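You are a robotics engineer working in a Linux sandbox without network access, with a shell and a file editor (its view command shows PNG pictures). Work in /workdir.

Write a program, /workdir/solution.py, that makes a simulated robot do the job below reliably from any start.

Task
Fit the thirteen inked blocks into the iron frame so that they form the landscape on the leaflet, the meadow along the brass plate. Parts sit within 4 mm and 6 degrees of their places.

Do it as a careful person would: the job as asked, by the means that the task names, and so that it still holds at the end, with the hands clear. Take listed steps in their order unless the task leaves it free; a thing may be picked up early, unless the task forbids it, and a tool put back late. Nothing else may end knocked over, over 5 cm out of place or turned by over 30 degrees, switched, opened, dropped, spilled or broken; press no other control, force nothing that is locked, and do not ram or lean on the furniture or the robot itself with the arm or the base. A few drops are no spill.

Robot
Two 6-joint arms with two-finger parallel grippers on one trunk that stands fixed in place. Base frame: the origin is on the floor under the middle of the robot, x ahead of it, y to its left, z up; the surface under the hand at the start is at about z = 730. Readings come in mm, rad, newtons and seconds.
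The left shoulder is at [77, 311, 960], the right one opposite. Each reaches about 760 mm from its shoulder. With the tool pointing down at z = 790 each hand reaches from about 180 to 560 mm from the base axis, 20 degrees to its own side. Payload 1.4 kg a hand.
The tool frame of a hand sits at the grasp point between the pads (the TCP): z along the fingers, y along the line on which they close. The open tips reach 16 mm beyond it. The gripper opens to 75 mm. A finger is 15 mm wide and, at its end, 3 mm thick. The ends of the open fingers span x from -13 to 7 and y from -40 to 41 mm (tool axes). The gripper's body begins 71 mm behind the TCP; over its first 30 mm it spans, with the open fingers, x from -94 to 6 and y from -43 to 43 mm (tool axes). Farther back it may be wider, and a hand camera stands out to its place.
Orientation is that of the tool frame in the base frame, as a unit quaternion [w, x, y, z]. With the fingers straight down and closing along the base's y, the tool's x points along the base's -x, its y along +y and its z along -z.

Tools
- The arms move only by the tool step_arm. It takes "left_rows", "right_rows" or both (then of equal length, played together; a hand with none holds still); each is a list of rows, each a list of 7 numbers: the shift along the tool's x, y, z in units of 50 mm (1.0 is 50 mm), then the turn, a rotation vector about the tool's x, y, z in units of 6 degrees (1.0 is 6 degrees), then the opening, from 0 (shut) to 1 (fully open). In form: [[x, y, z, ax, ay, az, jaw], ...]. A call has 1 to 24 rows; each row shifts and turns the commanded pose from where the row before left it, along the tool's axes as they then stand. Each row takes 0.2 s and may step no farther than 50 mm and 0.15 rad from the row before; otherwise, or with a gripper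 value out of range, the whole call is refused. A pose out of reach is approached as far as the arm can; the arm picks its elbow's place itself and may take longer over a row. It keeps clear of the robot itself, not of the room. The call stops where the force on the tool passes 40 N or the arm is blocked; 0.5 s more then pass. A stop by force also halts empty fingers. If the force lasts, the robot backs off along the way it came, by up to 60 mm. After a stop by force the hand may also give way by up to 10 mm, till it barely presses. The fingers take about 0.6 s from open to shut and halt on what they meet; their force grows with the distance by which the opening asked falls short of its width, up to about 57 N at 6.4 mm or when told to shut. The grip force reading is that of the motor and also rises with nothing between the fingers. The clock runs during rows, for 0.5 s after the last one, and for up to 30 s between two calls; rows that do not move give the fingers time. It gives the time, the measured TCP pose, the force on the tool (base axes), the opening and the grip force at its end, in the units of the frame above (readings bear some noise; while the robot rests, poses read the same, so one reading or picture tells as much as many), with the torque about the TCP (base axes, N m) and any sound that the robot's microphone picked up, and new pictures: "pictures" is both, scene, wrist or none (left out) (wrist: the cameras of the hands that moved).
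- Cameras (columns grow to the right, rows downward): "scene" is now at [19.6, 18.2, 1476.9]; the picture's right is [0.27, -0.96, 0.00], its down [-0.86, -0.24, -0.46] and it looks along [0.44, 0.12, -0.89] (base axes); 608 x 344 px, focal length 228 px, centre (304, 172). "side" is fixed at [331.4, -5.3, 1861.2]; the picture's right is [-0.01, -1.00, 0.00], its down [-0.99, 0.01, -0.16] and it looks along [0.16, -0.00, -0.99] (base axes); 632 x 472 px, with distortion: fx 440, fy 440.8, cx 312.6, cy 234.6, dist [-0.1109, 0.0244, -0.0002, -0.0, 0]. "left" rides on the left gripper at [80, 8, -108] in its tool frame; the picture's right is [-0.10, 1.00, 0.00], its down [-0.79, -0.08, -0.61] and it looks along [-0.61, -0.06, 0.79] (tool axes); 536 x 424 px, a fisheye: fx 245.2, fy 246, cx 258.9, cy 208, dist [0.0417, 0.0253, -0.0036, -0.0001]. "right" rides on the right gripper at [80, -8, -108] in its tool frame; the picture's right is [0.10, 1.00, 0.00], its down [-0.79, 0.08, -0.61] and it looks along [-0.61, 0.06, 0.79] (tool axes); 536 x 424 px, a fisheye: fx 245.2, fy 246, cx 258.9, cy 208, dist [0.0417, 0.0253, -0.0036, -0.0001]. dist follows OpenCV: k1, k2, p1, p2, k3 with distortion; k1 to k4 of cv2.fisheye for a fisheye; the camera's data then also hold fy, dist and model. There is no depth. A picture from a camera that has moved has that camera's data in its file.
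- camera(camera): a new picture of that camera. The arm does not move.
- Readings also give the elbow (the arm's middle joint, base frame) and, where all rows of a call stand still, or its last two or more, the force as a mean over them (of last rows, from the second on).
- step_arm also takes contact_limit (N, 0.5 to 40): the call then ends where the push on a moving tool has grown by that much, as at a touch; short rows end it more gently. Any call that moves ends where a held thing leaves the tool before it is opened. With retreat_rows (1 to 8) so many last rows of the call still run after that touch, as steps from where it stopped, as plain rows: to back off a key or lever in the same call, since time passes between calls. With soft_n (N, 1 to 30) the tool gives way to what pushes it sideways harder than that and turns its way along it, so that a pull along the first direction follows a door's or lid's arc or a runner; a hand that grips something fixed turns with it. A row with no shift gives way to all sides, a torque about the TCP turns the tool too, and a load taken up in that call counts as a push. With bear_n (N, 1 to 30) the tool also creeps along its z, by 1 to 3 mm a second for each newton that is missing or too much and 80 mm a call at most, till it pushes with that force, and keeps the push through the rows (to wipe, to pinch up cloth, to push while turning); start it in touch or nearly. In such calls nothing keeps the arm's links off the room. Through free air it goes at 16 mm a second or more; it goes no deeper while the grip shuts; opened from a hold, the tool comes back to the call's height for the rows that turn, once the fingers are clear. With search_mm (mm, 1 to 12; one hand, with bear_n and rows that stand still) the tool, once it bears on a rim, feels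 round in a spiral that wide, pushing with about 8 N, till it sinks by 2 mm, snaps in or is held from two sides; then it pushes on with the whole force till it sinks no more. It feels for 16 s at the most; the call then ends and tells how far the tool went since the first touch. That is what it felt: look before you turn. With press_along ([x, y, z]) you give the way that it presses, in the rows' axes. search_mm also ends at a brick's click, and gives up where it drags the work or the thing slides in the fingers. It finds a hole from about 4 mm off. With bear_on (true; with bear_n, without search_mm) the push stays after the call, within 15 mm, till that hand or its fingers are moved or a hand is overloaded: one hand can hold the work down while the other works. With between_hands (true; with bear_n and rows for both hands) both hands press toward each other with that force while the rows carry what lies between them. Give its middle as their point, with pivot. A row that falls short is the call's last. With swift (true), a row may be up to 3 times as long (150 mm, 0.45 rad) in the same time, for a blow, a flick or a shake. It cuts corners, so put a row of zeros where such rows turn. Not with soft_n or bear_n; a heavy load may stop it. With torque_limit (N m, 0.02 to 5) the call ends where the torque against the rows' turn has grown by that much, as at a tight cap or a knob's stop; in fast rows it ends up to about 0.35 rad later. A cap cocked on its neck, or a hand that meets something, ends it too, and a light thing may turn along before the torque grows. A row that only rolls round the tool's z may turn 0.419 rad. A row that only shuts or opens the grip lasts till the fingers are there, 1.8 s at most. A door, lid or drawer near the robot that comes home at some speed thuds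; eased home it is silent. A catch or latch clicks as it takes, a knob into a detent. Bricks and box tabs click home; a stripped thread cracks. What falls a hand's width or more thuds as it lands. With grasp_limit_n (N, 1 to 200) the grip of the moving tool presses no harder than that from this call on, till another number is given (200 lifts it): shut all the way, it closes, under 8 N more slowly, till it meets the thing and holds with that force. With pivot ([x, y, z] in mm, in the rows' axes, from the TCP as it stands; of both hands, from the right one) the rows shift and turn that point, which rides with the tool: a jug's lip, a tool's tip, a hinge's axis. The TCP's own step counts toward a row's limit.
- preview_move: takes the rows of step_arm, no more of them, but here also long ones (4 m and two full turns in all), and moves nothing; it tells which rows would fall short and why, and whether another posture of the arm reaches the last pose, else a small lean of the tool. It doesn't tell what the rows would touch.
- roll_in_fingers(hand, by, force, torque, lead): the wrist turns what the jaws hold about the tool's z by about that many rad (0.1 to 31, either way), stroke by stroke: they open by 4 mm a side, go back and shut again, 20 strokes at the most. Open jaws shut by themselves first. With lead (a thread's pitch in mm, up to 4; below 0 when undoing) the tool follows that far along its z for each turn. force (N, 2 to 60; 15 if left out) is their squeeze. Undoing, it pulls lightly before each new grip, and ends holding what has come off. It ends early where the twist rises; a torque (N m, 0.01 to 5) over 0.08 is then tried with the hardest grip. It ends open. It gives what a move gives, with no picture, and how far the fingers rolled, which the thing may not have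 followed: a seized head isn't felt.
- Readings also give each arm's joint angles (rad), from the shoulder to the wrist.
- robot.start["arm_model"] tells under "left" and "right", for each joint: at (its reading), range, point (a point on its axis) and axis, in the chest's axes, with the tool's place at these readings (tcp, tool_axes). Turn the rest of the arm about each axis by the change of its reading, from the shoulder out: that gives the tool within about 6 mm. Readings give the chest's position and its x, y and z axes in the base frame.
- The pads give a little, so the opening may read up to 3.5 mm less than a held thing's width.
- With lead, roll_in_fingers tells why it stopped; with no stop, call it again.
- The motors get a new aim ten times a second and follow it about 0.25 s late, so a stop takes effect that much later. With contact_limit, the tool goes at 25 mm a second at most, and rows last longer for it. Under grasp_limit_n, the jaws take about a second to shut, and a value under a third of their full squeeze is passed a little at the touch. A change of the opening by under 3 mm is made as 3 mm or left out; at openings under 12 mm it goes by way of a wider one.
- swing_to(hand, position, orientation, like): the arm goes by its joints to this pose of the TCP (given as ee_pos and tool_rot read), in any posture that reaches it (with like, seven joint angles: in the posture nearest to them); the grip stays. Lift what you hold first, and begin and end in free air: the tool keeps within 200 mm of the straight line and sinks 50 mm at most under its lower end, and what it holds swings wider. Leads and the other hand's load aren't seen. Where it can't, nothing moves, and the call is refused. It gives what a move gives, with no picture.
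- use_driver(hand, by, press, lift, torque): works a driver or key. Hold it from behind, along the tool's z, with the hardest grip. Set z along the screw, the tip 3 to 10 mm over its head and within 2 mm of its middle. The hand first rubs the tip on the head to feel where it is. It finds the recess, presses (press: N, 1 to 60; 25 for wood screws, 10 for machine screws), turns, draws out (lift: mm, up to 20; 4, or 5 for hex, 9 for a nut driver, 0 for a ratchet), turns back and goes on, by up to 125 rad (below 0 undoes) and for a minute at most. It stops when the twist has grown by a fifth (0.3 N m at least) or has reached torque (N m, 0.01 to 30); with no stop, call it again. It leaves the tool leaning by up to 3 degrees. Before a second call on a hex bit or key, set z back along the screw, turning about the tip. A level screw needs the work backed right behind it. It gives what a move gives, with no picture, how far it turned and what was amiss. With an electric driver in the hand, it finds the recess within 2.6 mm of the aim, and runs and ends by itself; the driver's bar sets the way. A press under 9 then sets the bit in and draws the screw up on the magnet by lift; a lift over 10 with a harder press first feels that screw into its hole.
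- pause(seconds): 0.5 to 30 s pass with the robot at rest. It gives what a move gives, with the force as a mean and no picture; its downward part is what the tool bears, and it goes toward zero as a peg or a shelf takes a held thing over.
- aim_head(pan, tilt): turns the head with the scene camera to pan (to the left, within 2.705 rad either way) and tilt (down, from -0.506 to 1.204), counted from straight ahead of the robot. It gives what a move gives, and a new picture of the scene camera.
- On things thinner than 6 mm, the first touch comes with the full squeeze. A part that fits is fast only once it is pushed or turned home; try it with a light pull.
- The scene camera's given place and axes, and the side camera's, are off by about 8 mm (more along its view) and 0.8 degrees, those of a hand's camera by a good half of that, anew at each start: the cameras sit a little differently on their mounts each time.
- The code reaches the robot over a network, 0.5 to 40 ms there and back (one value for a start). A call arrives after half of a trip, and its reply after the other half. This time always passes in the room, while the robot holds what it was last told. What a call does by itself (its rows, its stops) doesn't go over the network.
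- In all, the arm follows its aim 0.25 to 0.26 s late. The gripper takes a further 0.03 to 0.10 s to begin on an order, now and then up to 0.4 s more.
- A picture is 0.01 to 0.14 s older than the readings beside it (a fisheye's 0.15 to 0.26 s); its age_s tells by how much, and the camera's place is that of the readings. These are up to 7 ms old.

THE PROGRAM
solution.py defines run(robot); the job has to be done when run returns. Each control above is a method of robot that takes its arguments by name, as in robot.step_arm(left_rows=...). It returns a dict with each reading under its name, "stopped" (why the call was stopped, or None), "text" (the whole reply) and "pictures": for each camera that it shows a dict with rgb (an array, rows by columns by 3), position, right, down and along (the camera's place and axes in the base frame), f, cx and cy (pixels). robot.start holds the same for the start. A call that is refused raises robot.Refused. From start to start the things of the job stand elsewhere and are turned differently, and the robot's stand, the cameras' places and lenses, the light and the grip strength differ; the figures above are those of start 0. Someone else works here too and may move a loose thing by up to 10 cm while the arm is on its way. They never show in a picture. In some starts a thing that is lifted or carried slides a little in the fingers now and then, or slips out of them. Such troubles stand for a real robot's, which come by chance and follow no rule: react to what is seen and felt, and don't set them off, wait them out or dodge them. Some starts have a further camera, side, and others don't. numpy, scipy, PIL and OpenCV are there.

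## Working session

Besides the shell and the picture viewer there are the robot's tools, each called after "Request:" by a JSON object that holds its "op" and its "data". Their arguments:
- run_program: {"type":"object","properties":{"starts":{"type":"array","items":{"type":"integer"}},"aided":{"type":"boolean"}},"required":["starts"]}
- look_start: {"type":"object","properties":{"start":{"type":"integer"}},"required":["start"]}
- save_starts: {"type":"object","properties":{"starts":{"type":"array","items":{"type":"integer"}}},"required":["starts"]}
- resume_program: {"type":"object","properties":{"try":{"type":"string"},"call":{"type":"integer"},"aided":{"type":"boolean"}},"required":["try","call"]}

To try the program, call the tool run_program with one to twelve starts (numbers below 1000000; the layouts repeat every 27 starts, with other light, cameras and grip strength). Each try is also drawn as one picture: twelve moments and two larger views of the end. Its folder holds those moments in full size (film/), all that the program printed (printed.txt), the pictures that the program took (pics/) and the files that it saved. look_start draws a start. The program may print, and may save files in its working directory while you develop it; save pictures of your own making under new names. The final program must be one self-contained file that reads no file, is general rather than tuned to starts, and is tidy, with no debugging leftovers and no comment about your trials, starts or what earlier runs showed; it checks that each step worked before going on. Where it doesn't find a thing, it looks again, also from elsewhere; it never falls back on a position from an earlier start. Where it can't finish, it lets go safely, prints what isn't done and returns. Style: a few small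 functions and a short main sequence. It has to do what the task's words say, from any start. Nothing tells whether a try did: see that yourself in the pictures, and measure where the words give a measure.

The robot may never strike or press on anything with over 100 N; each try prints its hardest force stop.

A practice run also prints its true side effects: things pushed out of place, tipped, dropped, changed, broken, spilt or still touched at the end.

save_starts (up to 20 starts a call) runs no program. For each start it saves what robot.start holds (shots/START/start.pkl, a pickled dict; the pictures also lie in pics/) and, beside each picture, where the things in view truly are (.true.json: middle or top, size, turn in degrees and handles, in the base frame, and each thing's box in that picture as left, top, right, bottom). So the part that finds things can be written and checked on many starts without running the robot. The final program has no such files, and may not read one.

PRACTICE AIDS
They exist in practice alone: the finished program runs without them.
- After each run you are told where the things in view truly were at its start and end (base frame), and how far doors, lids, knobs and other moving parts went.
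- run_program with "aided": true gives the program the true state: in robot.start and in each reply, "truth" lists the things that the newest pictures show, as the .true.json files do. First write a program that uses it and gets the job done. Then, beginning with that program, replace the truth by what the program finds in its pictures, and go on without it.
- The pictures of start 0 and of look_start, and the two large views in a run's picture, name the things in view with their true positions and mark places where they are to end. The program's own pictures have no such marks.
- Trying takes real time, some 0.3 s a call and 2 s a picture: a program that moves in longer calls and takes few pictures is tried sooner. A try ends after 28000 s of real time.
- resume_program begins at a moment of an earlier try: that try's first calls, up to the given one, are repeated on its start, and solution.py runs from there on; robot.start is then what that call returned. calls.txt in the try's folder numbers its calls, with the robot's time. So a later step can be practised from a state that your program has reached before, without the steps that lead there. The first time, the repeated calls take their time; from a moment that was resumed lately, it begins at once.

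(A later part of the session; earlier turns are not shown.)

```bash
cd /workdir && ls src && wc -l src/* && cat build.sh && cat src/p0*.py src/p1*.py src/p2*.py
```

```text
p0_head.py
p1_geometry.py
p2_shapes.py
p3_arm.py
p4_vision.py
p5_scene.py
p6_survey.py
p7_plan.py
p8_handle.py
p9_main.py
x_collect.py
x_dev.py
x_drag.py
x_prev.py
x_touch.py
   14 src/p0_head.py
   64 src/p1_geometry.py
  102 src/p2_shapes.py
  217 src/p3_arm.py
  258 src/p4_vision.py
  119 src/p5_scene.py
   98 src/p6_survey.py
  116 src/p7_plan.py
  198 src/p8_handle.py
   59 src/p9_main.py
   28 src/x_collect.py
   66 src/x_dev.py
   29 src/x_drag.py
   17 src/x_prev.py
   35 src/x_touch.py
 1420 total
#!/bin/bash
# usage: build.sh [extra dev files]
cd /workdir/src && cat p[0-9]_*.py "$@" > ../solution.py
"""Fits the thirteen linocut blocks into the iron frame.

Units are mm and rad; a pose is a 4 x 4 matrix. The hand cameras measure the
blocks and the frame, and with them how far each arm lies off its readings.
Each block is then slid against its neighbours and let down into its place.
"""
from contextlib import suppress

import cv2
import numpy as np
from numpy.linalg import inv, norm
from scipy.linalg import block_diag
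from scipy.spatial.transform import Rotation


# ---------------------------------------------------------------- geometry

UP = np.array([0., 0., 1.])


def rigid(rotation=np.eye(3), position=(0, 0, 0)):
    shape = np.broadcast_shapes(np.shape(rotation)[:-2], np.shape(position)[:-1])
    pose = np.zeros(shape + (4, 4))
    pose[..., :3, :3], pose[..., :3, 3], pose[..., 3, 3] = rotation, position, 1
    return pose


def skew(v):
    return np.cross(np.eye(3), np.asarray(v, float)[..., None, :])


def to_pose(step):
    """The pose of a shift and a rotation vector, six numbers in all."""
    step = np.asarray(step, float)
    k, angle = skew(step[..., 3:]), norm(step[..., 3:], axis=-1)[..., None, None] + 1e-12
    return rigid(np.eye(3) + np.sin(angle) / angle * k + (1 - np.cos(angle)) / angle ** 2 * k @ k,
                 step[..., :3])


def to_step(pose):
    r = pose[..., :3, :3]
    axis = (r - r.swapaxes(-1, -2))[..., [2, 0, 1], [1, 2, 0]] / 2
    sine = norm(axis, axis=-1) + 1e-12
    angle = np.arctan2(sine, (np.trace(r, axis1=-2, axis2=-1) - 1) / 2)
    return np.concatenate([pose[..., :3, 3], axis * (angle / sine)[..., None]], -1)


def shift(x=0., y=0., z=0.):
    return rigid(position=np.stack(np.broadcast_arrays(x, y, z), -1))


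def turn(axis, angle):
    return to_pose(np.multiply.outer(angle, np.eye(6)[3 + 'xyz'.index(axis)]))


def yaw_of(pose):
    return np.arctan2(pose[1, 0] - pose[0, 1], pose[0, 0] + pose[1, 1])


def adjoint(pose):
    r = pose[:3, :3]
    return np.block([[r, skew(pose[:3, 3]) @ r], [np.zeros((3, 3)), r]])


def apply(pose, points):
    return np.asarray(points, float) @ pose[..., :3, :3].swapaxes(-1, -2) + (
        pose[:3, 3] if pose.ndim == 2 else pose[..., None, :3, 3])


def spread(shifts, degrees):
    """The covariance of a pose from its deviations along and about x, y and z."""
    return np.diag(np.r_[np.ones(3) * shifts, np.ones(3) * np.radians(degrees)] ** 2)


def pointing_down(yaw, tilt):
    """The hand with its fingers leaning by tilt toward the direction yaw."""
    return turn('z', yaw) @ turn('y', np.pi - np.asarray(tilt))


# ---------------------------------------------------------------- the puzzle

# Frame axes: x along the brass plate, y away from it, origin in the middle of the underside.
COLUMNS = np.array([0, 42, 92, 130, 184]) - 92.
HORIZONS = np.array([[0] * 5, [40, 52, 36, 46, 30], [88, 116, 80, 100, 66], [150] * 5]) - 75.
SUN_TOP = np.array([126, 118]) - 75.
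HEIGHT, FLOOR, WALL, GAP = 22., 5., 16., .6
BRASS = (-30, 30, -86.5, -78)
TABLE, TOPS = 730., 757.
# Hue range and least saturation of each ink, for different kinds of light.
INKS = [('meadow', 72, 120, .25), ('meadow', 65, 108, .35), ('mountain', 255, 310, .2), ('mountain', 245, 325, .1),
        ('sky', 190, 228, .25), ('sky', 180, 235, .15), ('sun', 36, 62, .5), ('sun', 46, 64, .3)]


def rectangle(left, right, bottom, top):
    return np.array([[left, bottom], [right, bottom], [right, top], [left, top]], float)


def at_height(outline, z):
    return np.c_[outline, np.full(len(outline), z)]


def outward(outline):
    along = np.roll(outline, -1, 0) - outline
    return np.c_[along[:, 1], -along[:, 0]] / norm(along, axis=1)[:, None]


def prism(outline, low, high):
    """A convex solid as rows of outward normal and distance."""
    normals = outward(outline)
    return np.vstack([np.c_[at_height(normals, 0), (normals * outline).sum(1)], [0, 0, 1, high], [0, 0, -1, -low]])


def edge_points(starts, ends, weight, gap):
    """Points along edges, as rows of place, direction and weight."""
    rows = []
    for a, b in zip(starts, ends):
        length = norm(b - a)
        rows += [[*(a + (b - a) * t / length), *((b - a) / length), weight]
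                 for t in np.linspace(2.5, length - 2.5, max(2, int(length / gap)))]
    return np.array(rows)


def rim(outline, z, weight, gap):
    corners = at_height(outline, z)
    return edge_points(corners, np.roll(corners, -1, 0), weight, gap)


class Block:
    """One block. Its axes are the frame's, with the origin in the middle of its inked face."""

    def __init__(self, ink, column, row, below, above):
        corners = np.c_[COLUMNS[[column, column + 1, column + 1, column]], [*below, *above[::-1]]]
        corners += GAP / 2 * np.array([[1, 1], [-1, 1], [-1, -1], [1, -1]])
        self.name, self.ink, self.column, self.row = f'{ink} block {column + 1}', ink, column, row
        self.outline, self.width = corners - corners.mean(0), np.ptp(corners[:, 0])
        self.home = shift(*corners.mean(0), FLOOR + HEIGHT)
        self.snug = shift(GAP * (4 - column), -GAP * (row + 1)) @ self.home
        self.solids = [prism(self.outline, -HEIGHT, 0)]
        self.edges = np.vstack([rim(self.outline, 0, 1, 3), rim(self.outline, -HEIGHT, .4, 4),
                                edge_points(at_height(self.outline, -HEIGHT), at_height(self.outline, -2), .4, 4)])


class Frame:
    """The frame together with the blocks that are in it."""
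    name = 'frame'
    outline, inner = rectangle(-106.3, 106.3, -89.3, 89.3), rectangle(-92.3, 92.3, -75.3, 75.3)

    def __init__(self):
        self.fill([])

    def fill(self, blocks):
        self.blocks = blocks
        self.solids = [prism(np.array([self.outline[i - 1], self.outline[i], self.inner[i], self.inner[i - 1]]), 0, WALL)
                       for i in range(4)]
        edges = [rim(self.outline, WALL, 1, 5), rim(self.inner, WALL, .7, 5), rim(self.outline, 0, .4, 6),
                 rim(self.inner, FLOOR, .4, 6), rim(rectangle(*BRASS), WALL + 1, .7, 4)]
        for block in blocks:
            corners = apply(block.snug, at_height(block.outline, 0))
            plain = np.array([True, block.column == 3, True, block.column == 0])
            self.solids.append(prism(corners[:, :2], FLOOR, FLOOR + HEIGHT))
            edges.append(edge_points(corners[plain], np.roll(corners, -1, 0)[plain], 1, 5))
        self.edges = np.vstack(edges)


def puzzle():
    """The blocks in the leaflet's order, row by row, each row from its right end."""
    blocks = []
    for row, ink in enumerate(['meadow', 'mountain', 'sky']):
        for column in 3, 2, 1, 0:
            below, above = HORIZONS[row:row + 2, column:column + 2]
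            if (row, column) == (2, 3):
                blocks += [Block('sun', 3, 2, below, SUN_TOP), Block(ink, 3, 3, SUN_TOP, above)]
            else:
                blocks.append(Block(ink, column, row, below, above))
    return blocks


BLOCKS, FRAME = puzzle(), Frame()
POND = BLOCKS[1]
```

```bash
cd /workdir && cat src/p3*.py
```

```text
# ---------------------------------------------------------------- arms

JOINTS = [0, 1, 3, 4, 5, 6]
OPEN, CARRY = 75., 805.
# The front and top of the robot's body; balls round the hand's camera, its line of sight, fingers and housing.
BODY = np.array([162., 846.])
BULGES = np.array([[80, 0, -108, 22], [63, 0, -78, 6], [50, 0, -55, 6], [0, 40, 0, 15], [0, -40, 0, 15],
                   [-90, 35, -85, 35], [-90, -35, -85, 35]], float)
MISS_SCALE = np.array([1, 1, 1, 60, 60, 60.])
# How an arm may lie off its readings: the joints' zeros, their give under
# weight, the shoulder's place, the hand's seat, and a rest that varies with posture.
WANDER = spread(1.5, .25)
ARM_DOUBT = block_diag(np.eye(6) * .05 ** 2, np.eye(6) * .03 ** 2, spread(8, .6), spread(7, .8), WANDER)


class Setback(Exception):
    """A step has not worked out."""


def camera_pose(picture):
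    axes = np.transpose([picture['right'], picture['down'], picture['along']])
    return rigid(Rotation.from_matrix(axes).as_matrix(), picture['position'])


def overhead(hands):
    """The poses above these, and clear of the body, from which the fingertips travel."""
    tips = (hands @ shift(z=16))[..., :3, 3]
    return shift(np.maximum(225 - tips[..., 0], 0), 0, CARRY - tips[..., 2]) @ hands


class Arm:
    """One arm, moved through its joint angles."""

    def __init__(self, robot, side):
        start, model = robot.start, robot.start['arm_model'][side]
        chest = rigid(np.transpose(start['chest axes']), start['chest position'])
        self.robot, self.side, self.sign = robot, side, 1 if side == 'left' else -1
        self.zero, self.limits = np.take(model['at'], JOINTS), np.take(model['range'], JOINTS, 0)
        self.points = apply(chest, np.take(model['point'], JOINTS, 0))
        self.axes = np.take(model['axis'], JOINTS, 0) @ chest[:3, :3].T
        self.axes /= norm(self.axes, axis=1)[:, None]
        self.tool = chest @ rigid(np.transpose(model['tool_axes']), model['tcp'])
        self.screws = rigid(skew(self.axes), np.cross(self.points, self.axes)) * [[1], [1], [1], [0]]
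        self.errors = np.zeros(len(ARM_DOUBT))
        self.lag = np.outer([-1, 1], [.005, .015, .008, .006, .006, .007])
        self.read(start)
        self.aim, self.opening, self.grip, self.parked = self.joints, OPEN, None, False
        self.mount = inv(self.reading) @ camera_pose(start['pictures'][side])
        self.tips, self.tips_known, self.open_views = np.eye(4), False, []

    def read(self, reply):
        turned = Rotation.from_quat(np.roll(reply[self.side + '_tool_rot'], -1))
        self.reading = rigid(turned.as_matrix(), reply[self.side + '_ee_pos'])
        self.width = reply[self.side + '_width']
        self.joints = np.take(reply[self.side + '_joint angles'], JOINTS)
        self.joints = self.joints + self.correction(self.joints, self.chain(self.joints)[0], self.reading)

    def chain(self, joints):
        """The pose that the robot reads at these joint angles, and its Jacobian."""
        pose, axes, points = np.eye(4), [], []
        for i, screw in enumerate(self.screws):
            angle = (joints[..., i] - self.zero[i])[..., None, None]
            pose = pose @ (np.eye(4) + np.sin(angle) * screw + (1 - np.cos(angle)) * (screw @ screw))
            axes.append(pose[..., :3, :3] @ self.axes[i])
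            points.append(pose[..., :3, :3] @ self.points[i] + pose[..., :3, 3])
        pose, axes, points = pose @ self.tool, np.stack(axes, -2), np.stack(points, -2)
        speeds = np.cross(axes, pose[..., None, :3, 3] - points)
        return pose, np.concatenate([speeds, axes], -1).swapaxes(-1, -2)

    def wrist(self, joints, errors):
        pose, jacobian = self.chain(joints)
        lever = pose[..., None, :3, :3] @ [-35., 0, -110]
        load = (jacobian[..., 2, :] + np.cross(jacobian[..., 3:, :].swapaxes(-1, -2), lever)[..., 2]) / 400
        pose = self.chain(joints + errors[..., :6] + errors[..., 6:12] * load)[0]
        shoulder = shift(*self.points[0])
        return (shoulder @ to_pose(errors[..., 12:18]) @ inv(shoulder) @ pose
                @ to_pose(errors[..., 18:24] + errors[..., 24:]))

    def hand(self, joints=None):
        """Where the hand truly is, as far as the pictures have shown."""
        return self.wrist(self.joints if joints is None else joints, self.errors) @ self.tips

    def eye(self):
        """The pose of the hand's camera, and how it depends on the arm's errors."""
        pose = self.wrist(self.joints, self.errors) @ self.mount
        others = self.wrist(self.joints, self.errors + 1e-4 * np.eye(len(self.errors))) @ self.mount
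        return pose, to_step(inv(pose) @ others).T / 1e-4

    def correction(self, joints, pose, goal, loose=True):
        """The damped change of the loose joints that takes pose toward goal."""
        miss = to_step(rigid(goal[..., :3, :3] @ pose[..., :3, :3].swapaxes(-1, -2), (goal - pose)[..., :3, 3]))
        jacobian = self.chain(joints)[1] * MISS_SCALE[:, None] * loose
        back = jacobian.swapaxes(-1, -2)
        step = np.linalg.solve(back @ jacobian + 25 * np.eye(6), back @ (miss * MISS_SCALE)[..., None])[..., 0]
        return step / np.maximum(1, np.abs(step).max(-1, keepdims=True) / .6)

    def solve(self, goals, margin=.03):
        """Joint angles that put the hand at the goals, and how far they miss."""
        low, high = self.limits[:, 0] + margin + [0, 0, .22, 0, 0, 0], self.limits[:, 1] - margin
        joints = np.array([0, 1, 1, 1, 1.57, 0]) - np.multiply.outer(
            self.heading(goals[..., :3, 3]), [self.sign, 0, 0, 0, 0, 0])
        for step in range(13):
            loose = step < 10 or ((low < joints) & (joints < high))[..., None, :]
            joints = np.clip(joints + self.correction(joints, self.hand(joints), goals, loose), low, high)
        return joints, norm(to_step(inv(goals) @ self.hand(joints)) * MISS_SCALE, axis=-1)

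    def heading(self, places):
        away = places - self.points[0]
        return np.arctan2(away[..., 1], away[..., 0])

    def play(self, aims, **options):
        """Command these joint angles, one to a row."""
        gap = to_step(inv(self.chain(self.aim)[0]) @ self.chain(aims[0])[0])
        lead = np.linspace(self.aim, aims[0], 2 + int(max(norm(gap[:3]) / 30, norm(gap[3:]) / .1)))
        aims = np.vstack([lead[1:-1], aims])
        poses = self.chain(np.vstack([self.aim, aims]))[0]
        rows = np.c_[to_step(inv(poses[:-1]) @ poses[1:]) / np.repeat([50, np.radians(6)], 3),
                     np.full(len(aims), self.opening / OPEN)]
        self.aim, self.parked = aims[-1], False
        for first in range(0, len(rows), 24):
            reply = self.robot.step_arm(**{self.side + '_rows': rows[first:first + 24].tolist()}, **options)
            self.read(reply)
            if reply['stopped'] or 'short by' in reply['text']:
                self.aim = self.joints
                raise Setback(f"the {self.side} arm stopped: {reply['stopped'] or 'out of reach'}")

    def glide(self, goal, pace=30., free=True):
        """Move straight in the joints, each commanded ahead by what its friction holds back."""
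        start, way = self.joints, (goal > self.joints).astype(int)
        moving = np.abs(goal - start) > .0015
        ends = self.chain(np.array([start, goal]))[0]
        probe = self.chain(np.linspace(start, goal, 9))[0]
        length = np.abs(to_step(inv(probe[:-1]) @ probe[1:]) * [1, 1, 1, 370, 370, 370])
        count = int(8 * max(norm(length[:, :3], axis=1).max(), norm(length[:, 3:], axis=1).max()) / pace) + 2
        parts = np.cumsum(np.minimum(np.minimum(np.arange(1, count + 1), np.arange(count, 0, -1)), 2))[:, None]
        path = start + (goal - start) * parts / parts[-1]
        poses = self.chain(path)[0]
        dip = np.maximum(ends[:, 2, 3].min() - poses[:, 2, 3], 0)
        path += self.correction(path, poses, shift(z=dip) @ poses)
        aims = np.where(moving, path + self.lag[way, range(6)], self.aim + path - goal)
        self.play(np.clip(aims, self.limits[:, 0] + .01, self.limits[:, 1] - .01))
        if free:
            self.lag[way, range(6)] += .35 * moving * (self.aim - self.joints - self.lag[way, range(6)])

    def move(self, goal, within=10., pace=30., free=True):
        """Take the hand to a pose, correcting by the readings until it is within so many mm."""
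        joints, miss = self.solve(goal)
        if miss > 4.5:
            raise Setback(f'the {self.side} arm does not reach far enough')
        for _ in range(6):
            self.glide(joints, pace, free)
            if np.all(np.abs((goal - self.hand())[:3, 3]) < within):
                break

    def press(self, goal):
        """Go slowly toward a pose that something may keep the hand from."""
        self.move(goal, np.inf, 6, free=False)

    def rise(self):
        hand = self.hand()
        if hand[2, 3] < CARRY - 15:
            self.glide(self.solve(overhead(hand))[0], 15, free=False)

    def trace(self, goals):
        """Follow these poses closely, one to a row."""
        path = self.solve(goals)[0]
        self.play(path + self.lag[(np.gradient(path, axis=0) > 0).astype(int), range(6)])

    def room(self, joints):
        """How far the arm stays from the robot's body and from its own shoulder."""
        balls = apply(self.chain(joints)[0], BULGES[:, :3])
        gaps = norm(np.maximum(balls[..., ::2] - BODY, 0), axis=-1) - BULGES[:, 3]
        shoulder = norm(balls[..., 0, :2] - self.points[0, :2], axis=-1) - 110
        return np.min([gaps.min(-1), shoulder, (1.26 - joints[..., 0]) * 300], 0)

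    def strain(self, hands):
        """The cost of getting to these poses from above: high near the body, infinite out of reach."""
        heading = self.heading(hands[..., :3, 3])
        joints, miss = self.solve(shift(4 * np.cos(heading), 4 * np.sin(heading)) @ hands, .12)
        room = self.room(joints)
        reached = (miss < .3) & (room > 4)
        reached[reached] = self.solve(overhead(hands[reached]), .12)[1] < .3
        return np.where(reached, 4 * np.maximum(24 - room, 0), np.inf)

    def set_opening(self, opening):
        self.opening = float(np.clip(opening, 0, OPEN))
        self.play(np.array([self.aim] * 4))

    def let_go(self, opening):
        """Stop pushing, open the fingers and rise."""
        self.play(np.array([self.joints] * 2))
        self.set_opening(opening)
        self.rise()

    def holds(self):
        return self.opening == 0 and self.width > 20

    def resume(self):
        """Rise and reset the robot's commanded pose, which is in doubt after a stop."""
        with suppress(Setback):
            self.rise()
        self.aim = self.joints
        self.read(self.robot.swing_to(
            hand=self.side, position=self.reading[:3, 3].tolist(),
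            orientation=np.roll(Rotation.from_matrix(self.reading[:3, :3]).as_quat(), 1).tolist()))

    def park(self):
        if not self.parked:
            self.rise()
            self.move(shift(270, 420 * self.sign, 840 if self.holds() else 950) @ pointing_down(.3 * self.sign, 0), 50)
            self.resume()
            self.parked = True

    def snapshot(self):
        return self.robot.camera(camera=self.side)['pictures'][self.side]
```

```bash
cd /workdir && cat src/p4*.py src/p5*.py
```

```text
# ---------------------------------------------------------------- pictures

NUDGES = to_pose(np.vstack([np.zeros(6), np.eye(6) * 1e-4]))


class View:
    """One picture; free marks the pixels that show the room rather than the hand."""

    def __init__(self, picture):
        self.lens = picture
        self.rgb = cv2.GaussianBlur(picture['rgb'].astype(np.float32), (0, 0), .6)
        self.centre = np.array([picture['cx'], picture['cy']])
        self.focus = np.array([picture['f'], picture.get('fy', picture['f'])])
        self.free = np.zeros(self.rgb.shape[:2], np.uint8)
        self.free[3:-3, 3:-3] = 1

    def radius(self, angle):
        k = self.lens.get('dist', np.zeros(4))
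        if self.lens.get('model') == 'fisheye':
            return angle * np.polyval([*k[3::-1], 1], np.minimum(angle, 1.6) ** 2)
        slope = np.tan(np.minimum(angle, 1.2))
        return slope * np.polyval([k[1], k[0], 1], slope ** 2)

    def project(self, points):
        off = norm(points[..., :2], axis=-1, keepdims=True) + 1e-9
        return self.centre + self.focus * points[..., :2] / off * self.radius(np.arctan2(off, points[..., 2:]))

    def rays(self, pixels):
        flat, angles = (pixels - self.centre) / self.focus, np.linspace(0, 1.2, 300)
        off = norm(flat, axis=-1, keepdims=True) + 1e-9
        angle = np.interp(off, self.radius(angles), angles)
        return np.concatenate([flat / off * np.sin(angle), np.cos(angle)], -1)

    def on_level(self, eye, pixels, z):
        rays = self.rays(pixels) @ eye[:3, :3].T
        return eye[:3, 3] + rays * (z - eye[2, 3]) / np.minimum(rays[..., 2:], -1e-3)

    def pixels(self, poses, points):
        """Where points of a thing show, and how that changes with its pose."""
        shown = self.project(apply(poses[..., None, :, :] @ NUDGES, points))
        return shown[..., 0, :, :], np.moveaxis(shown[..., 1:, :, :] - shown[..., :1, :, :], -3, -1) / 1e-4

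    def sample(self, image, pixels, mode=cv2.INTER_LINEAR):
        flat = pixels.reshape(len(pixels), -1, 2).astype(np.float32)
        return cv2.remap(image, flat, None, mode).reshape(pixels.shape[:-1] + image.shape[2:])

    def is_free(self, pixels):
        return self.sample(self.free, pixels, cv2.INTER_NEAREST) > 0

    def mask_hand(self, hand, width, margin):
        """Rule out the fingers and the gripper's body; hand is its pose in the camera's axes."""
        taken = np.ones_like(self.free)
        cv2.circle(taken, self.centre.astype(int), int(1.14 * self.focus[0]), 0, -1)
        taken[int(self.project(apply(hand, [[0, 0, -48]]))[0, 1]):] = 1
        for side in 1, -1:
            corners = self.project(apply(hand, (FINGER + [0, width / 2, 0]) * [1, side, 1]))
            cv2.fillConvexPoly(taken, cv2.convexHull(corners.round().astype(np.int32)), 1)
        self.free[cv2.dilate(taken, np.ones((2 * margin + 1,) * 2, np.uint8)) > 0] = 0

    def blueness(self, hull):
        red, green, blue = self.rgb[cv2.fillConvexPoly(np.zeros_like(self.free), hull, 1) > 0].T
        return np.mean((blue > 1.25 * red) & (blue > green))

    def inks(self):
        hue, saturation, value = cv2.split(cv2.cvtColor(self.rgb / 255, cv2.COLOR_RGB2HSV))
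        for ink, low, high, pale in INKS:
            yield ink, ((hue > low) & (hue < high) & (saturation > pale) & (value > .14)) * self.free

    def inked(self, ink, pixels):
        """The share of these pixels that show the ink, or that don't show the room at all."""
        return max(np.mean((self.sample(mask, pixels, cv2.INTER_NEAREST) > 0) | ~self.is_free(pixels))
                   for name, mask in self.inks() if name == ink)

    def patches(self, least):
        """The inked patches of at least so many pixels: ink, outline, and whether it is whole."""
        inside = cv2.erode(self.free, np.ones((3, 3), np.uint8))
        for ink, mask in self.inks():
            for step in cv2.MORPH_CLOSE, cv2.MORPH_OPEN:
                mask = cv2.morphologyEx(mask, step, np.ones((3, 3), np.uint8))
            for outline in cv2.findContours(mask, cv2.RETR_EXTERNAL, cv2.CHAIN_APPROX_NONE)[0]:
                hull = cv2.convexHull(outline)
                if cv2.contourArea(hull) >= least and len(hull) >= 4:
                    yield ink, hull, inside[outline[:, 0, 1], outline[:, 0, 0]].mean() > .9


FINGER = np.array([[6, 0, 18], [6, 3, 18], [-5, 0, 16], [-14, 0, 2], [-45, 0, -50], [7, 0, -50], [7, 26, -50], [7, 23, -36]])


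def hidden(points, eye, solid):
    """Which of the points the convex solid hides from the eye."""
    room, speed = solid[:, 3] - .3 - solid[:, :3] @ eye, (points - eye) @ solid[:, :3].T
    part = room / np.where(np.abs(speed) < 1e-9, 1e-9, speed)
    return np.where(speed < 0, part, 0).max(1) < np.minimum(np.where(speed >= 0, part, 1).min(1), 1)


def visible_edges(view, thing, pose, others):
    points = apply(pose, thing.edges[:, :3])
    shown = view.is_free(view.project(points))
    for other, place in {**others, thing: pose}.items():
        if norm(place[:3, 3] - pose[:3, 3]) < 220:
            back = inv(place)
            for solid in other.solids:
                shown &= ~hidden(apply(back, points), back[:3, 3], solid)
    return thing.edges[shown]


def contrast(view, pixels, normals, steps):
    """How sharply the colour changes across an edge, at these steps to its side."""
    along = np.multiply.outer([-1.5, 0, 1.5], normals[:, ::-1] * [1, -1]).transpose(1, 0, 2)
    spots = pixels[:, None, None] + steps[:, None, None] * normals[:, None, None] + along[:, None]
    before, after = (view.sample(view.rgb, spots + side * normals[:, None, None]).mean(2) for side in (-.6, .6))
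    return norm(after - before, axis=-1) / np.sqrt((after + before).mean(-1) / 2 + 20)


def edge_lines(view, pose, edges):
    pixels, slopes = view.pixels(pose, edges[:, :3])
    along = np.einsum('nij,nj->ni', slopes[..., :3], edges[:, 3:6])
    normals = along[:, ::-1] * [-1, 1] / norm(along, axis=1)[:, None]
    return pixels, normals, np.einsum('ni,nij->nj', normals, slopes)


def edge_offsets(view, pixels, normals, reach):
    """How far aside the picture shows each edge point, and how clearly (0 to 1)."""
    steps = np.arange(-reach - .5, reach + .6, .5)
    change = contrast(view, pixels, normals, steps)
    before, here, after = change[:, :-2], change[:, 1:-1], change[:, 2:]
    merit = ((here >= before) & (here > after)) * np.sqrt(here) * np.exp(-(steps[1:-1] / reach) ** 2)
    best = np.arange(len(merit)), merit.argmax(1)
    fine = (before - after)[best] / np.minimum((before - 2 * here + after)[best], -1e-6) / 4
    clear = (merit[best] > 0) * np.clip((here[best] - .2) / .8, 0, 1)
    return steps[1:-1][best[1]] + np.clip(fine, -.5, .5), clear


class Sighting:
    """A thing's pose in a camera's axes, fitted to its edges in one picture."""

    def __init__(self, view, thing, start, expected, doubt, others):
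        self.thing, self.pose, self.match, self.shown, self.score = thing, start, 0., 0., -9.
        belief = inv(doubt)
        for reach in 4, 3, 2, 2:
            edges = visible_edges(view, thing, self.pose, others)
            main = edges[:, 6] == 1
            if main.sum() < 10:
                self.match, self.score = 0., -9.
                return
            pixels, normals, slopes = edge_lines(view, self.pose, edges)
            offsets, clear = edge_offsets(view, pixels, normals, reach)
            back, step = to_step(inv(self.pose) @ expected), np.zeros(6)
            for scale in reach * np.array([.6, .4, .3, .25]):
                weights = edges[:, 6] * clear / (1 + ((offsets - slopes @ step) / scale) ** 2)
                self.information = 2 * slopes.T @ (slopes * weights[:, None])
                step = np.linalg.solve(self.information + belief, 2 * slopes.T @ (weights * offsets) + belief @ back)
            self.pose = self.pose @ to_pose(step)
            agree = clear * np.exp(-((offsets - slopes @ step) / .8) ** 2)
            self.match, self.shown = agree[main].mean(), main.sum() / (thing.edges[:, 6] == 1).sum()
            self.score = np.average(agree, weights=edges[:, 6]) - .01 * (back - step) @ belief @ (back - step)


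def recognise(view, eye, doubt, ink, hull, choices, others):
    """Sightings of the blocks that an inked patch may be, the likeliest first."""
    corners = cv2.approxPolyN(hull.astype(np.float32), 4).reshape(4, 2)
    flat = view.on_level(eye, corners, TOPS)[:, :2] @ [1, 1j]
    if np.imag(np.conj(flat[1] - flat[0]) * (flat[2] - flat[1])) < 0:
        corners, flat = corners[::-1], flat[::-1]
    guesses, pond = [], ink == 'meadow' and view.blueness(hull) > .04
    for block in (block for block in choices if block.ink == ink and (block is POND) == pond):
        order = (np.arange(4)[:, None] + np.arange(4)) % 4
        yaws = np.angle((flat[order] - flat.mean()) @ (block.outline @ [1, -1j]))
        expected = inv(eye) @ shift(flat.mean().real, flat.mean().imag, TOPS) @ turn('z', yaws)
        poses, belief = expected, inv(doubt)
        for _ in range(5):
            pixels, slopes = view.pixels(poses, at_height(block.outline, 0))
            miss, slopes = (corners[order] - pixels).reshape(4, 8, 1), slopes.reshape(4, 8, 6)
            back, across = to_step(inv(poses) @ expected)[..., None], slopes.swapaxes(1, 2)
            poses = poses @ to_pose(np.linalg.solve(across @ slopes + belief, across @ miss + belief @ back)[..., 0])
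        costs = (miss ** 2).sum((1, 2)) + (back * (belief @ back)).sum((1, 2))
        guesses += [(costs[i], block, poses[i], expected[i]) for i in range(4)]
    guesses.sort(key=lambda guess: guess[0])
    sightings = [Sighting(view, block, pose, expected, doubt, others)
                 for cost, block, pose, expected in guesses[:4] if cost < min(guesses[0][0] + 40, 150)]
    return sorted((s for s in sightings if s.match > 0), key=lambda s: -s.score)


def likely_poses(view, edges, pose, doubt):
    """Poses near the given one that lay these edges on strong contrasts, by a random search from coarse to fine."""
    pixels, normals, slopes = edge_lines(view, pose, edges)
    table = np.minimum(contrast(view, pixels, normals, np.arange(-40., 41)), 2) * edges[:, 6:] / edges[:, 6].sum()
    root, random = np.linalg.cholesky(doubt), np.random.default_rng(0)
    slopes, best = slopes @ root, np.zeros((40, 6))
    for blur, count in (3, 60), (3, 30), (2, 30), (2, 30), (1.2, 30), (1.2, 30), (.8, 30):
        stride = np.linalg.cholesky(inv(np.eye(6) / 2 + bool(best.any()) * slopes.T @ slopes / len(slopes) / blur ** 2))
        draws = best[:, None] + random.normal(size=(40, count, 6)) @ stride.T * np.linspace(0, 1, count)[:, None] ** .5
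        columns = np.clip(draws @ slopes.T + 40.5, 0, 80).astype(int)
        merit = cv2.GaussianBlur(table, (19, 1), blur)[np.arange(len(edges)), columns].sum(-1) - .003 * (draws ** 2).sum(-1)
        best = draws[range(40), merit.argmax(1)]
    chosen = []
    for draw in best[np.argsort(-merit.max(1))]:
        if all(np.abs(slopes @ (draw - other)).mean() > 1 for other in chosen):
            chosen.append(draw)
    return pose @ to_pose(np.array(chosen[:4]) @ root.T)


def track(view, thing, expected, doubt, others):
    """The best sighting of a thing near where it is expected."""
    best = Sighting(view, thing, expected, expected, doubt, others)
    for centre in expected, None:
        centre = best.pose if centre is None else centre
        edges = visible_edges(view, thing, centre, others)
        if len(edges) >= 10 and best.match < .9:
            best = max([best] + [Sighting(view, thing, start, expected, doubt, others)
                                 for start in likely_poses(view, edges, centre, doubt)], key=lambda s: s.score)
    return best


def brass_lead(view, pose):
    """How much more like brass the plate's place looks than the wall across from it."""
    plate = at_height(np.c_[np.linspace(-25, 25, 11), np.full(11, np.mean(BRASS[2:]))], WALL + 1)
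    pixels = view.project(apply(pose, [plate, plate * [-1, -1, 1]]))
    colours, free = view.sample(view.rgb, pixels), view.is_free(pixels)
    gold = ((colours[..., 0] - colours[..., 2]) / (colours.mean(-1) + 30) * free).sum(1) / (free.sum(1) + .1)
    return gold[0] - gold[1]


def outline_frame(view, eye):
    """The frame's rough pose: where a ring of its size is darkest against its surroundings."""
    xs, ys = np.arange(120., 800, 3), np.arange(-400., 400, 3)
    pixels = view.project(apply(inv(eye), np.dstack(np.broadcast_arrays(xs[:, None], ys, TOPS - 10))))
    light, free = view.sample(view.rgb, pixels).max(2), view.is_free(pixels)
    usual = np.median(light[free])
    light = np.where(free, np.clip(light / usual, .5, .9), .8)
    grid, best = np.dstack(np.mgrid[-53:54, -53:54]) * 3., []
    for yaw in np.radians(np.arange(0, 180, 3)):
        beyond = (np.abs(grid @ turn('z', yaw)[:2, :2]) - FRAME.outline[2]).max(2)
        outside, ring = np.abs(beyond - 9) < 6, np.abs(beyond + 7) < 6
        merit = cv2.filter2D(light, -1, outside / outside.sum() - ring / ring.sum())[40:-40, 40:-40]
        i, j = np.unravel_index(merit.argmax(), merit.shape)
        best.append((merit[i, j], xs[i + 40], ys[j + 40], yaw))
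    merit, x, y, yaw = max(best)
    return shift(x, y, TOPS - 19) @ turn('z', yaw)


def find_tips(arm, views):
    """Where the fingertips sit against the camera, from pictures with the hand open."""
    light = np.log(np.percentile([view.rgb.max(2) for view in views], 80, axis=0).astype(np.float32) + 10)
    wedge = cv2.fillConvexPoly(np.ones((25, 25), np.float32), np.int32([[11, 7], [13, 7], [16, 15], [16, 24], [0, 24]]), 0)
    rays = []
    for side in -1, 1:
        u, v = views[0].project(apply(inv(arm.mount), [TIP * [1, side, 1]]))[0].astype(int)
        merit = cv2.matchTemplate(light[v - 37:v + 48, u - 42:u + 43], wedge[:, ::-side].copy(), cv2.TM_CCOEFF_NORMED)
        peak = cv2.minMaxLoc(cv2.resize(merit, None, fx=9, fy=9, interpolation=cv2.INTER_CUBIC))[3]
        rays.append(arm.mount[:3, :3] @ views[0].rays((np.array(peak) - 4) / 9 + [u - 30, v - 30]))
    lengths = np.linalg.lstsq(np.c_[-rays[0], rays[1]], [0, 2 * TIP[1], 0])[0]
    return shift(*arm.mount[:3, 3] + lengths @ rays / 2 - TIP * [1, 0, 1])


TIP = np.array([4.4, 40.3, 18.8])


# ---------------------------------------------------------------- the scene

LOOSE = spread([40, 40, 12], [10, 10, 40])
SIGHTING_ERROR = spread(.2, .2)


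class Scene:
    """Where the things are and how the arms err, kept up to date by a Kalman filter."""

    def __init__(self, robot):
        self.robot, self.arms = robot, [Arm(robot, 'left'), Arm(robot, 'right')]
        owners, sizes = [*self.arms, FRAME, *BLOCKS], [len(ARM_DOUBT)] * 2 + [6] * (len(BLOCKS) + 1)
        self.slots = {owner: slice(end - size, end) for owner, size, end in zip(owners, sizes, np.cumsum(sizes))}
        self.doubt = block_diag(ARM_DOUBT, ARM_DOUBT, *[LOOSE] * (len(BLOCKS) + 1))
        self.poses, self.clearings, self.hints = {}, [], {}
        self.frame_lost, self.setbacks = True, 0
        self.last_seen_from = {arm: arm.joints for arm in self.arms}

    def look(self, arm):
        view = View(arm.snapshot())
        margin = 3 if arm.tips_known else 12
        view.mask_hand(inv(arm.mount) @ arm.tips, arm.width, margin)
        if not arm.tips_known:
            arm.open_views.append(view)
        keep = .97 * np.exp(-norm(arm.joints - self.last_seen_from[arm]) / .5)
        rest = slice(self.slots[arm].stop - 6, self.slots[arm].stop)
        self.last_seen_from[arm] = arm.joints
        arm.errors[-6:] *= keep
        self.doubt[rest] *= keep
        self.doubt[:, rest] *= keep
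        self.doubt[rest, rest] += (1 - keep ** 2) * WANDER
        for thing in self.poses:
            self.unsettle(thing, spread(.1, .05))
        return view

    def unsettle(self, thing, doubt):
        self.doubt[self.slots[thing], self.slots[thing]] += doubt

    def put(self, thing, pose, doubt):
        """Start afresh with a thing at this pose."""
        slot = self.slots[thing]
        self.doubt[slot], self.doubt[:, slot] = 0, 0
        self.doubt[slot, slot], self.poses[thing] = doubt, pose

    def forget(self, block, spot):
        """Give up a block's pose; it is to be looked for round this spot."""
        self.poses.pop(block, None)
        FRAME.fill([other for other in FRAME.blocks if other is not block])
        self.hints[block] = np.array([spot[0], spot[1], TOPS])

    def expect(self, arm, thing):
        """A thing's pose in the arm's camera, its covariance, and its Jacobian by the state."""
        eye, slopes = arm.eye()
        pose, jacobian = inv(eye) @ self.poses[thing], np.zeros((6, len(self.doubt)))
        jacobian[:, self.slots[arm]], jacobian[:, self.slots[thing]] = -adjoint(inv(pose)) @ slopes, np.eye(6)
        return pose, jacobian @ self.doubt @ jacobian.T, jacobian

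    def learn(self, arm, sighting):
        """Take a sighting in, unless it is far from what was expected."""
        pose, doubt, jacobian = self.expect(arm, sighting.thing)
        miss = to_step(inv(pose) @ sighting.pose)
        weight = inv(doubt + SIGHTING_ERROR + inv(sighting.information + 1e-6 * np.eye(6)))
        if miss @ weight @ miss > 40:
            return False
        link = self.doubt @ jacobian.T
        change = link @ weight @ miss
        self.doubt -= link @ weight @ link.T
        self.doubt = (self.doubt + self.doubt.T) / 2
        for each in self.arms:
            each.errors += change[self.slots[each]]
        for thing in self.poses:
            self.poses[thing] = self.poses[thing] @ to_pose(change[self.slots[thing]])
        return True

    def seen_by(self, arm):
        back = inv(arm.eye()[0])
        return {thing: back @ pose for thing, pose in self.poses.items()}

    def spot_blocks(self, arm, view):
        """Take in the loose blocks that a picture shows plainly; gives those."""
        spotted = []
        for ink, hull, whole in view.patches(300):
            eye = arm.eye()[0]
            spot = view.on_level(eye, hull.mean(0), TOPS)[0]
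            if not whole or norm(spot - eye[:3, 3]) > 350 or set(self.blocks_near(spot, 25)) & set(spotted):
                continue
            choices = [block for block in BLOCKS if block not in spotted]
            best, *rivals = recognise(view, eye, LOOSE, ink, hull, choices, {}) or [None]
            if best is None or best.score < .78 or best.thing in FRAME.blocks:
                continue
            block, pose = best.thing, eye @ best.pose
            if block not in self.poses or not self.learn(arm, best):
                if any(rival.score > best.score - .04 for rival in rivals):
                    continue
                for other in self.blocks_near(pose[:3, 3], 20):
                    self.forget(other, pose[:3, 3])
                self.put(block, shift(*pose[:2, 3], TOPS) @ turn('z', yaw_of(pose)), LOOSE)
                self.learn(arm, best)
            spotted.append(block)
        return spotted

    def blocks_near(self, spot, distance):
        return [block for block in BLOCKS if block in self.poses and norm(self.poses[block][:2, 3] - spot[:2]) < distance]

    def follow(self, arm, view, thing, cover={}):
        """Find a known thing in a picture again, if need be well off its place; gives the sighting if it is good."""
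        pose, doubt, _ = self.expect(arm, thing)
        others = {**self.seen_by(arm), **cover}
        sighting = track(view, thing, pose, doubt + spread(2, .4), others)
        if sighting.match < .7:
            farther = track(view, thing, pose, doubt + spread(10, 1.5), others)
            sighting = farther if farther.match > sighting.match + .1 else sighting
        if sighting.match > .5 and sighting.shown > .15:
            if self.learn(arm, sighting):
                return sighting
            self.unsettle(thing, spread(8, 1))
            if sighting.match > .6 and self.learn(arm, sighting):
                return sighting
```

```bash
cd /workdir && cat src/p6*.py src/p7*.py
```

```text
# ---------------------------------------------------------------- looking round

def ready(scene, arm):
    for other in scene.arms:
        if other is not arm:
            other.park()


def look_at(scene, arm, spot, height=200., aside=0.):
    """A picture of a spot, which shows above the fingers; None if the arm can't get one."""
    hands = pointing_down(arm.heading(spot) + aside, np.radians([0, 10, 20, 25, 30, 35, 40]))
    eyes = hands @ arm.mount
    rays = eyes[:, :3, :3] @ [0, -.34, .94]
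    hands[:, :3, 3] = spot + rays * height / rays[:, 2:] - eyes[:, :3, 3]
    hands[:, 0, 3] += np.maximum(200 - (hands @ arm.mount)[:, 0, 3], 0)
    joints, miss = arm.solve(hands, .05)
    reached = (miss < .3) & (arm.room(joints) > 12)
    if reached.any():
        ready(scene, arm)
        try:
            arm.move(hands[reached.argmax()])
            return scene.look(arm)
        except Setback:
            arm.resume()


def overview(scene):
    """A picture from the head with the arms out of the way, and the camera's pose."""
    for arm in scene.arms:
        arm.park()
    view = View(scene.robot.aim_head(pan=0, tilt=1.05)['pictures']['scene'])
    return view, camera_pose(view.lens)


def inked_spots(view, eye):
    spots = []
    for _, hull, _ in view.patches(20):
        spot = view.on_level(eye, hull.mean(0), TOPS)[0]
        if 170 < spot[0] < 745 and abs(spot[1]) < 560 and cv2.contourArea(hull) < 700:
            if all(norm(spot - other) > 25 for other in spots):
                spots.append(spot)
    return spots


def find_frame(scene, view, eye):
    """Take the frame's rough pose from the head's picture, then measure it with the hands' cameras."""
    pose = outline_frame(view, eye)
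    if FRAME in scene.poses and pose[:2, 0] @ scene.poses[FRAME][:2, 0] < 0:
        pose = pose @ turn('z', np.pi)
    pose = track(view, FRAME, inv(eye) @ pose, spread([4, 4, 6], 2), {}).pose
    scene.put(FRAME, eye @ pose, spread([12, 12, 10], 2))
    leads = [brass_lead(view, pose)]
    for arm in scene.arms:
        for aside in (-.7, .7, 0) if not arm.holds() else ():
            view = look_at(scene, arm, scene.poses[FRAME][:3, 3], 240, aside)
            if view:
                scene.spot_blocks(arm, view)
                sighting = scene.follow(arm, view, FRAME)
                leads += [brass_lead(view, sighting.pose)] if sighting else []
    if len(leads) < 2:
        raise Setback('the frame is nowhere to be seen')
    if sum(leads) < 0 and not FRAME.blocks:
        scene.put(FRAME, scene.poses[FRAME] @ turn('z', np.pi), spread(3, 1))
    scene.frame_lost = False


def survey(scene):
    """Find the blocks and the frame, and get to know the arms on the way."""
    view, eye = overview(scene)
    for arm in scene.arms:
        for spot in sorted(inked_spots(view, eye), key=lambda spot: -abs(spot[1])):
            close = spot[1] * arm.sign > 0 and look_at(scene, arm, spot)
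            if close:
                scene.spot_blocks(arm, close)
    find_frame(scene, view, eye)
    for arm in scene.arms:
        arm.tips, arm.tips_known = find_tips(arm, arm.open_views), True
    scene.clearings = [pose[:3, 3] for block, pose in scene.poses.items() if block is not FRAME and pose[2, 2] > .997]


def search(scene, block):
    """Look for a block where it last was, then wherever ink shows, then all over the table."""
    def spots():
        yield from [scene.hints[block]] if block in scene.hints else []
        yield from (spot for spot in inked_spots(*overview(scene)) if not scene.blocks_near(spot, 30))
        yield from (np.array([x, y, TOPS]) for y in np.linspace(-450, 450, 7) for x in (260, 400, 540, 680))

    for spot in spots():
        for aside in 0, .6:
            for arm in sorted(scene.arms, key=lambda arm: -arm.sign * spot[1] - 500 * (not arm.parked)):
                view = look_at(scene, arm, spot, aside=aside)
                if view:
                    scene.spot_blocks(arm, view)
                    break
            if block in scene.poses:
                return
    raise Setback(f'the {block.name} is nowhere to be seen')

# ---------------------------------------------------------------- planning

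DEPTH, LEEWAY, DETOUR = 5.3, 20., 60.
TILTS = np.radians(np.arange(-30, 51, 5))


def fingertips(yaws, tilts):
    """Hand poses with the lowest edge of the fingertips at the origin."""
    return shift(z=7 * np.abs(np.sin(tilts))) @ pointing_down(yaws, tilts) @ shift(z=-16)


def grips(block):
    """Hand poses in the block's axes that hold its parallel sides by their upper edge, and their costs."""
    yaws, tilts = (each.ravel() for each in np.meshgrid([np.pi / 2, -np.pi / 2], TILTS))
    middle = (block.outline[:2, 1].max() + block.outline[2:, 1].min()) / 2
    return shift(0, middle, -DEPTH) @ fingertips(yaws, tilts), np.degrees(np.maximum(tilts, -2 * tilts))


def crowding(scene, block, centres, radii):
    """How deep balls at these centres reach into the things other than the block."""
    depth = np.zeros(centres.shape[:-2])
    for thing, pose in scene.poses.items():
        for solid in thing.solids if thing is not block else []:
            gap = (apply(inv(pose), centres) @ solid[:, :3].T - solid[:, 3]).max(-1)
            depth = np.maximum(depth, (radii - gap).max(-1))
    return depth


def hand_costs(scene, arm, block, hands, opening):
    """The cost of these hand poses, by the arm's reach and by what fingers and camera come near."""
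    side = min(opening, OPEN) / 2 + 2
    balls = [[4, side, 16], [4, -side, 16], [-5, side, 16], [-5, -side, 16], [80, 0, -108]]
    balls = apply(hands, balls)
    low = np.maximum(TOPS + 12 - balls[..., -1, 2], 0)
    return arm.strain(hands) + 15 * (low + crowding(scene, block, balls, np.array([5, 5, 5, 5, 36])))


def whim(scene, costs):
    """Costs with a random part that grows with each setback, so that a failed plan isn't just repeated."""
    return costs + np.random.default_rng(scene.setbacks).uniform(0, 12 * scene.setbacks, costs.shape)


def fitting_costs(scene, block):
    """For each arm and grip: the cost of fitting the block so, or DETOUR if it can't be done well."""
    held, costs = grips(block)
    aims = scene.poses[FRAME] @ shift([[-8], [8]], [[10], [-8]], 2) @ block.snug @ held
    strains = np.array([arm.strain(aims).max(0) for arm in scene.arms])
    return np.where(costs + strains <= max((costs + strains).min() + 10, 20), np.minimum(strains, DETOUR - 1), DETOUR)


def picking_costs(scene, block, poses, onward):
    """For each pose of the block, each arm and each grip: the cost of going on so."""
    held, costs = grips(block)
    table = np.repeat((costs + onward)[None], len(poses), 0)
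    for i, j in zip(*np.nonzero(np.isfinite(table[0]))):
        table[:, i, j] += hand_costs(scene, scene.arms[i], block, poses @ held[j], block.width + LEEWAY)
    return table


def choose_grip(scene, block):
    """The arm and grip for a block and whether it can go straight into the frame; None if there is no grip."""
    onward = fitting_costs(scene, block)
    table = picking_costs(scene, block, scene.poses[block][None], onward)[0]
    if table.min() < 3 * DETOUR:
        i, j = np.unravel_index(whim(scene, table).argmin(), table.shape)
        return scene.arms[i], grips(block)[0][j], onward[i, j] < DETOUR


def choose_clearing(scene, arm, block, grip):
    """A free place to set the block down, turned so that it can be fitted from there."""
    spots = np.array(scene.clearings + [[x, y, TABLE + HEIGHT] for x in (255, 295) for y in range(-210, 211, 70)])
    poses = shift(*spots.T)[:, None] @ turn('z', np.radians(np.arange(0, 360, 20)))
    onward = fitting_costs(scene, block)
    onward = picking_costs(scene, block, poses.reshape(-1, 4, 4), np.where(onward < DETOUR, onward, np.inf))
    onward = np.minimum(onward.min((1, 2)).reshape(len(spots), -1), 150 + norm(spots[:, :2] - [295, 0], axis=1)[:, None] / 5)
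    costs = sum(np.roll(onward, step, 1) * weight for step, weight in [(-1, .1), (0, .8), (1, .1)])
    costs += 10 * crowding(scene, block, spots[:, None] - [0, 0, 10], norm(block.outline, axis=1).max() + 12)[:, None]
    costs += hand_costs(scene, arm, block, poses @ grip, block.width + LEEWAY)
    costs += norm(spots - arm.hand()[:3, 3], axis=1)[:, None] / 40
    return poses[np.unravel_index(whim(scene, costs).argmin(), costs.shape)]


def choose_touch(scene, block, hook):
    """An arm, a hand pose in the block's axes with the fingertips on its face or hooked behind it, and its yaw."""
    pose, points, options = scene.poses[block], rim(block.outline, 0, 1, 2)[:, :2] @ [1, 1j], []
    level = shift(*pose[:3, 3]) @ turn('z', yaw_of(pose))
    asides, tilts, rolls = (each.ravel() for each in np.meshgrid(
        np.arange(-1.5, 1.6, .25), np.radians(np.arange(0, 61, 5) if hook else np.arange(-25, 36, 5)),
        [0, -1.3, 1.3] if hook else [0]))
    for arm in scene.arms:
        yaws = arm.heading(pose[:3, 3]) - yaw_of(pose) + asides
        seen = points * np.exp(-1j * yaws)[:, None]
        beyond = hook * (np.where(np.abs(seen.imag) < 8, seen.real, 0).max(1) + 10)
        hands = level @ shift(beyond * np.cos(yaws), beyond * np.sin(yaws)) @ fingertips(yaws, tilts) @ turn('z', rolls)
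        slant = hook * np.arccos(np.abs(outward(block.outline) @ [np.cos(yaws), np.sin(yaws)]).max(0).clip(0, 1))
        costs = hand_costs(scene, arm, block, shift(z=-8 * hook) @ hands, 0)
        costs = whim(scene, costs + np.degrees(np.abs(tilts)) + 10 * (np.abs(asides) + np.abs(rolls)) + 30 * slant)
        options.append((costs.min(), arm, inv(pose) @ hands[costs.argmin()], yaws[costs.argmin()] + yaw_of(pose)))
    cost, *choice = min(options, key=lambda option: option[0])
    if np.isinf(cost):
        raise Setback(f'the {block.name} is out of reach')
    return choice


def choose_way(scene, arm, block, touch, turns):
    """The shift in one of these directions that draws a block, past the other things, to where it can be gripped."""
    turns, lengths = turns[:, None], np.arange(20, 141, 20)
    ways = shift(lengths * np.cos(turns), lengths * np.sin(turns))
    ends = ways @ scene.poses[block]
    onward = picking_costs(scene, block, ends.reshape(-1, 4, 4), fitting_costs(scene, block)).min((1, 2))
    onward = np.minimum(onward.reshape(ends.shape[:2]), 200 + np.abs(norm(ends[..., :2, 3] - arm.points[0, :2], axis=-1) - 350))
    onward = (onward + np.c_[np.full(len(turns), 400), onward[:, :-1]]) / 2
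    bumps = 4 * crowding(scene, block, apply(ends, rim(block.outline, 8 - HEIGHT, 1, 12)[:, :3]), 6)
    costs = onward + np.cumsum(bumps + np.minimum(hand_costs(scene, arm, block, ends @ touch, 0), 300), 1) + lengths / 5
    return ways[np.unravel_index(whim(scene, costs).argmin(), costs.shape)][:3, 3]
```

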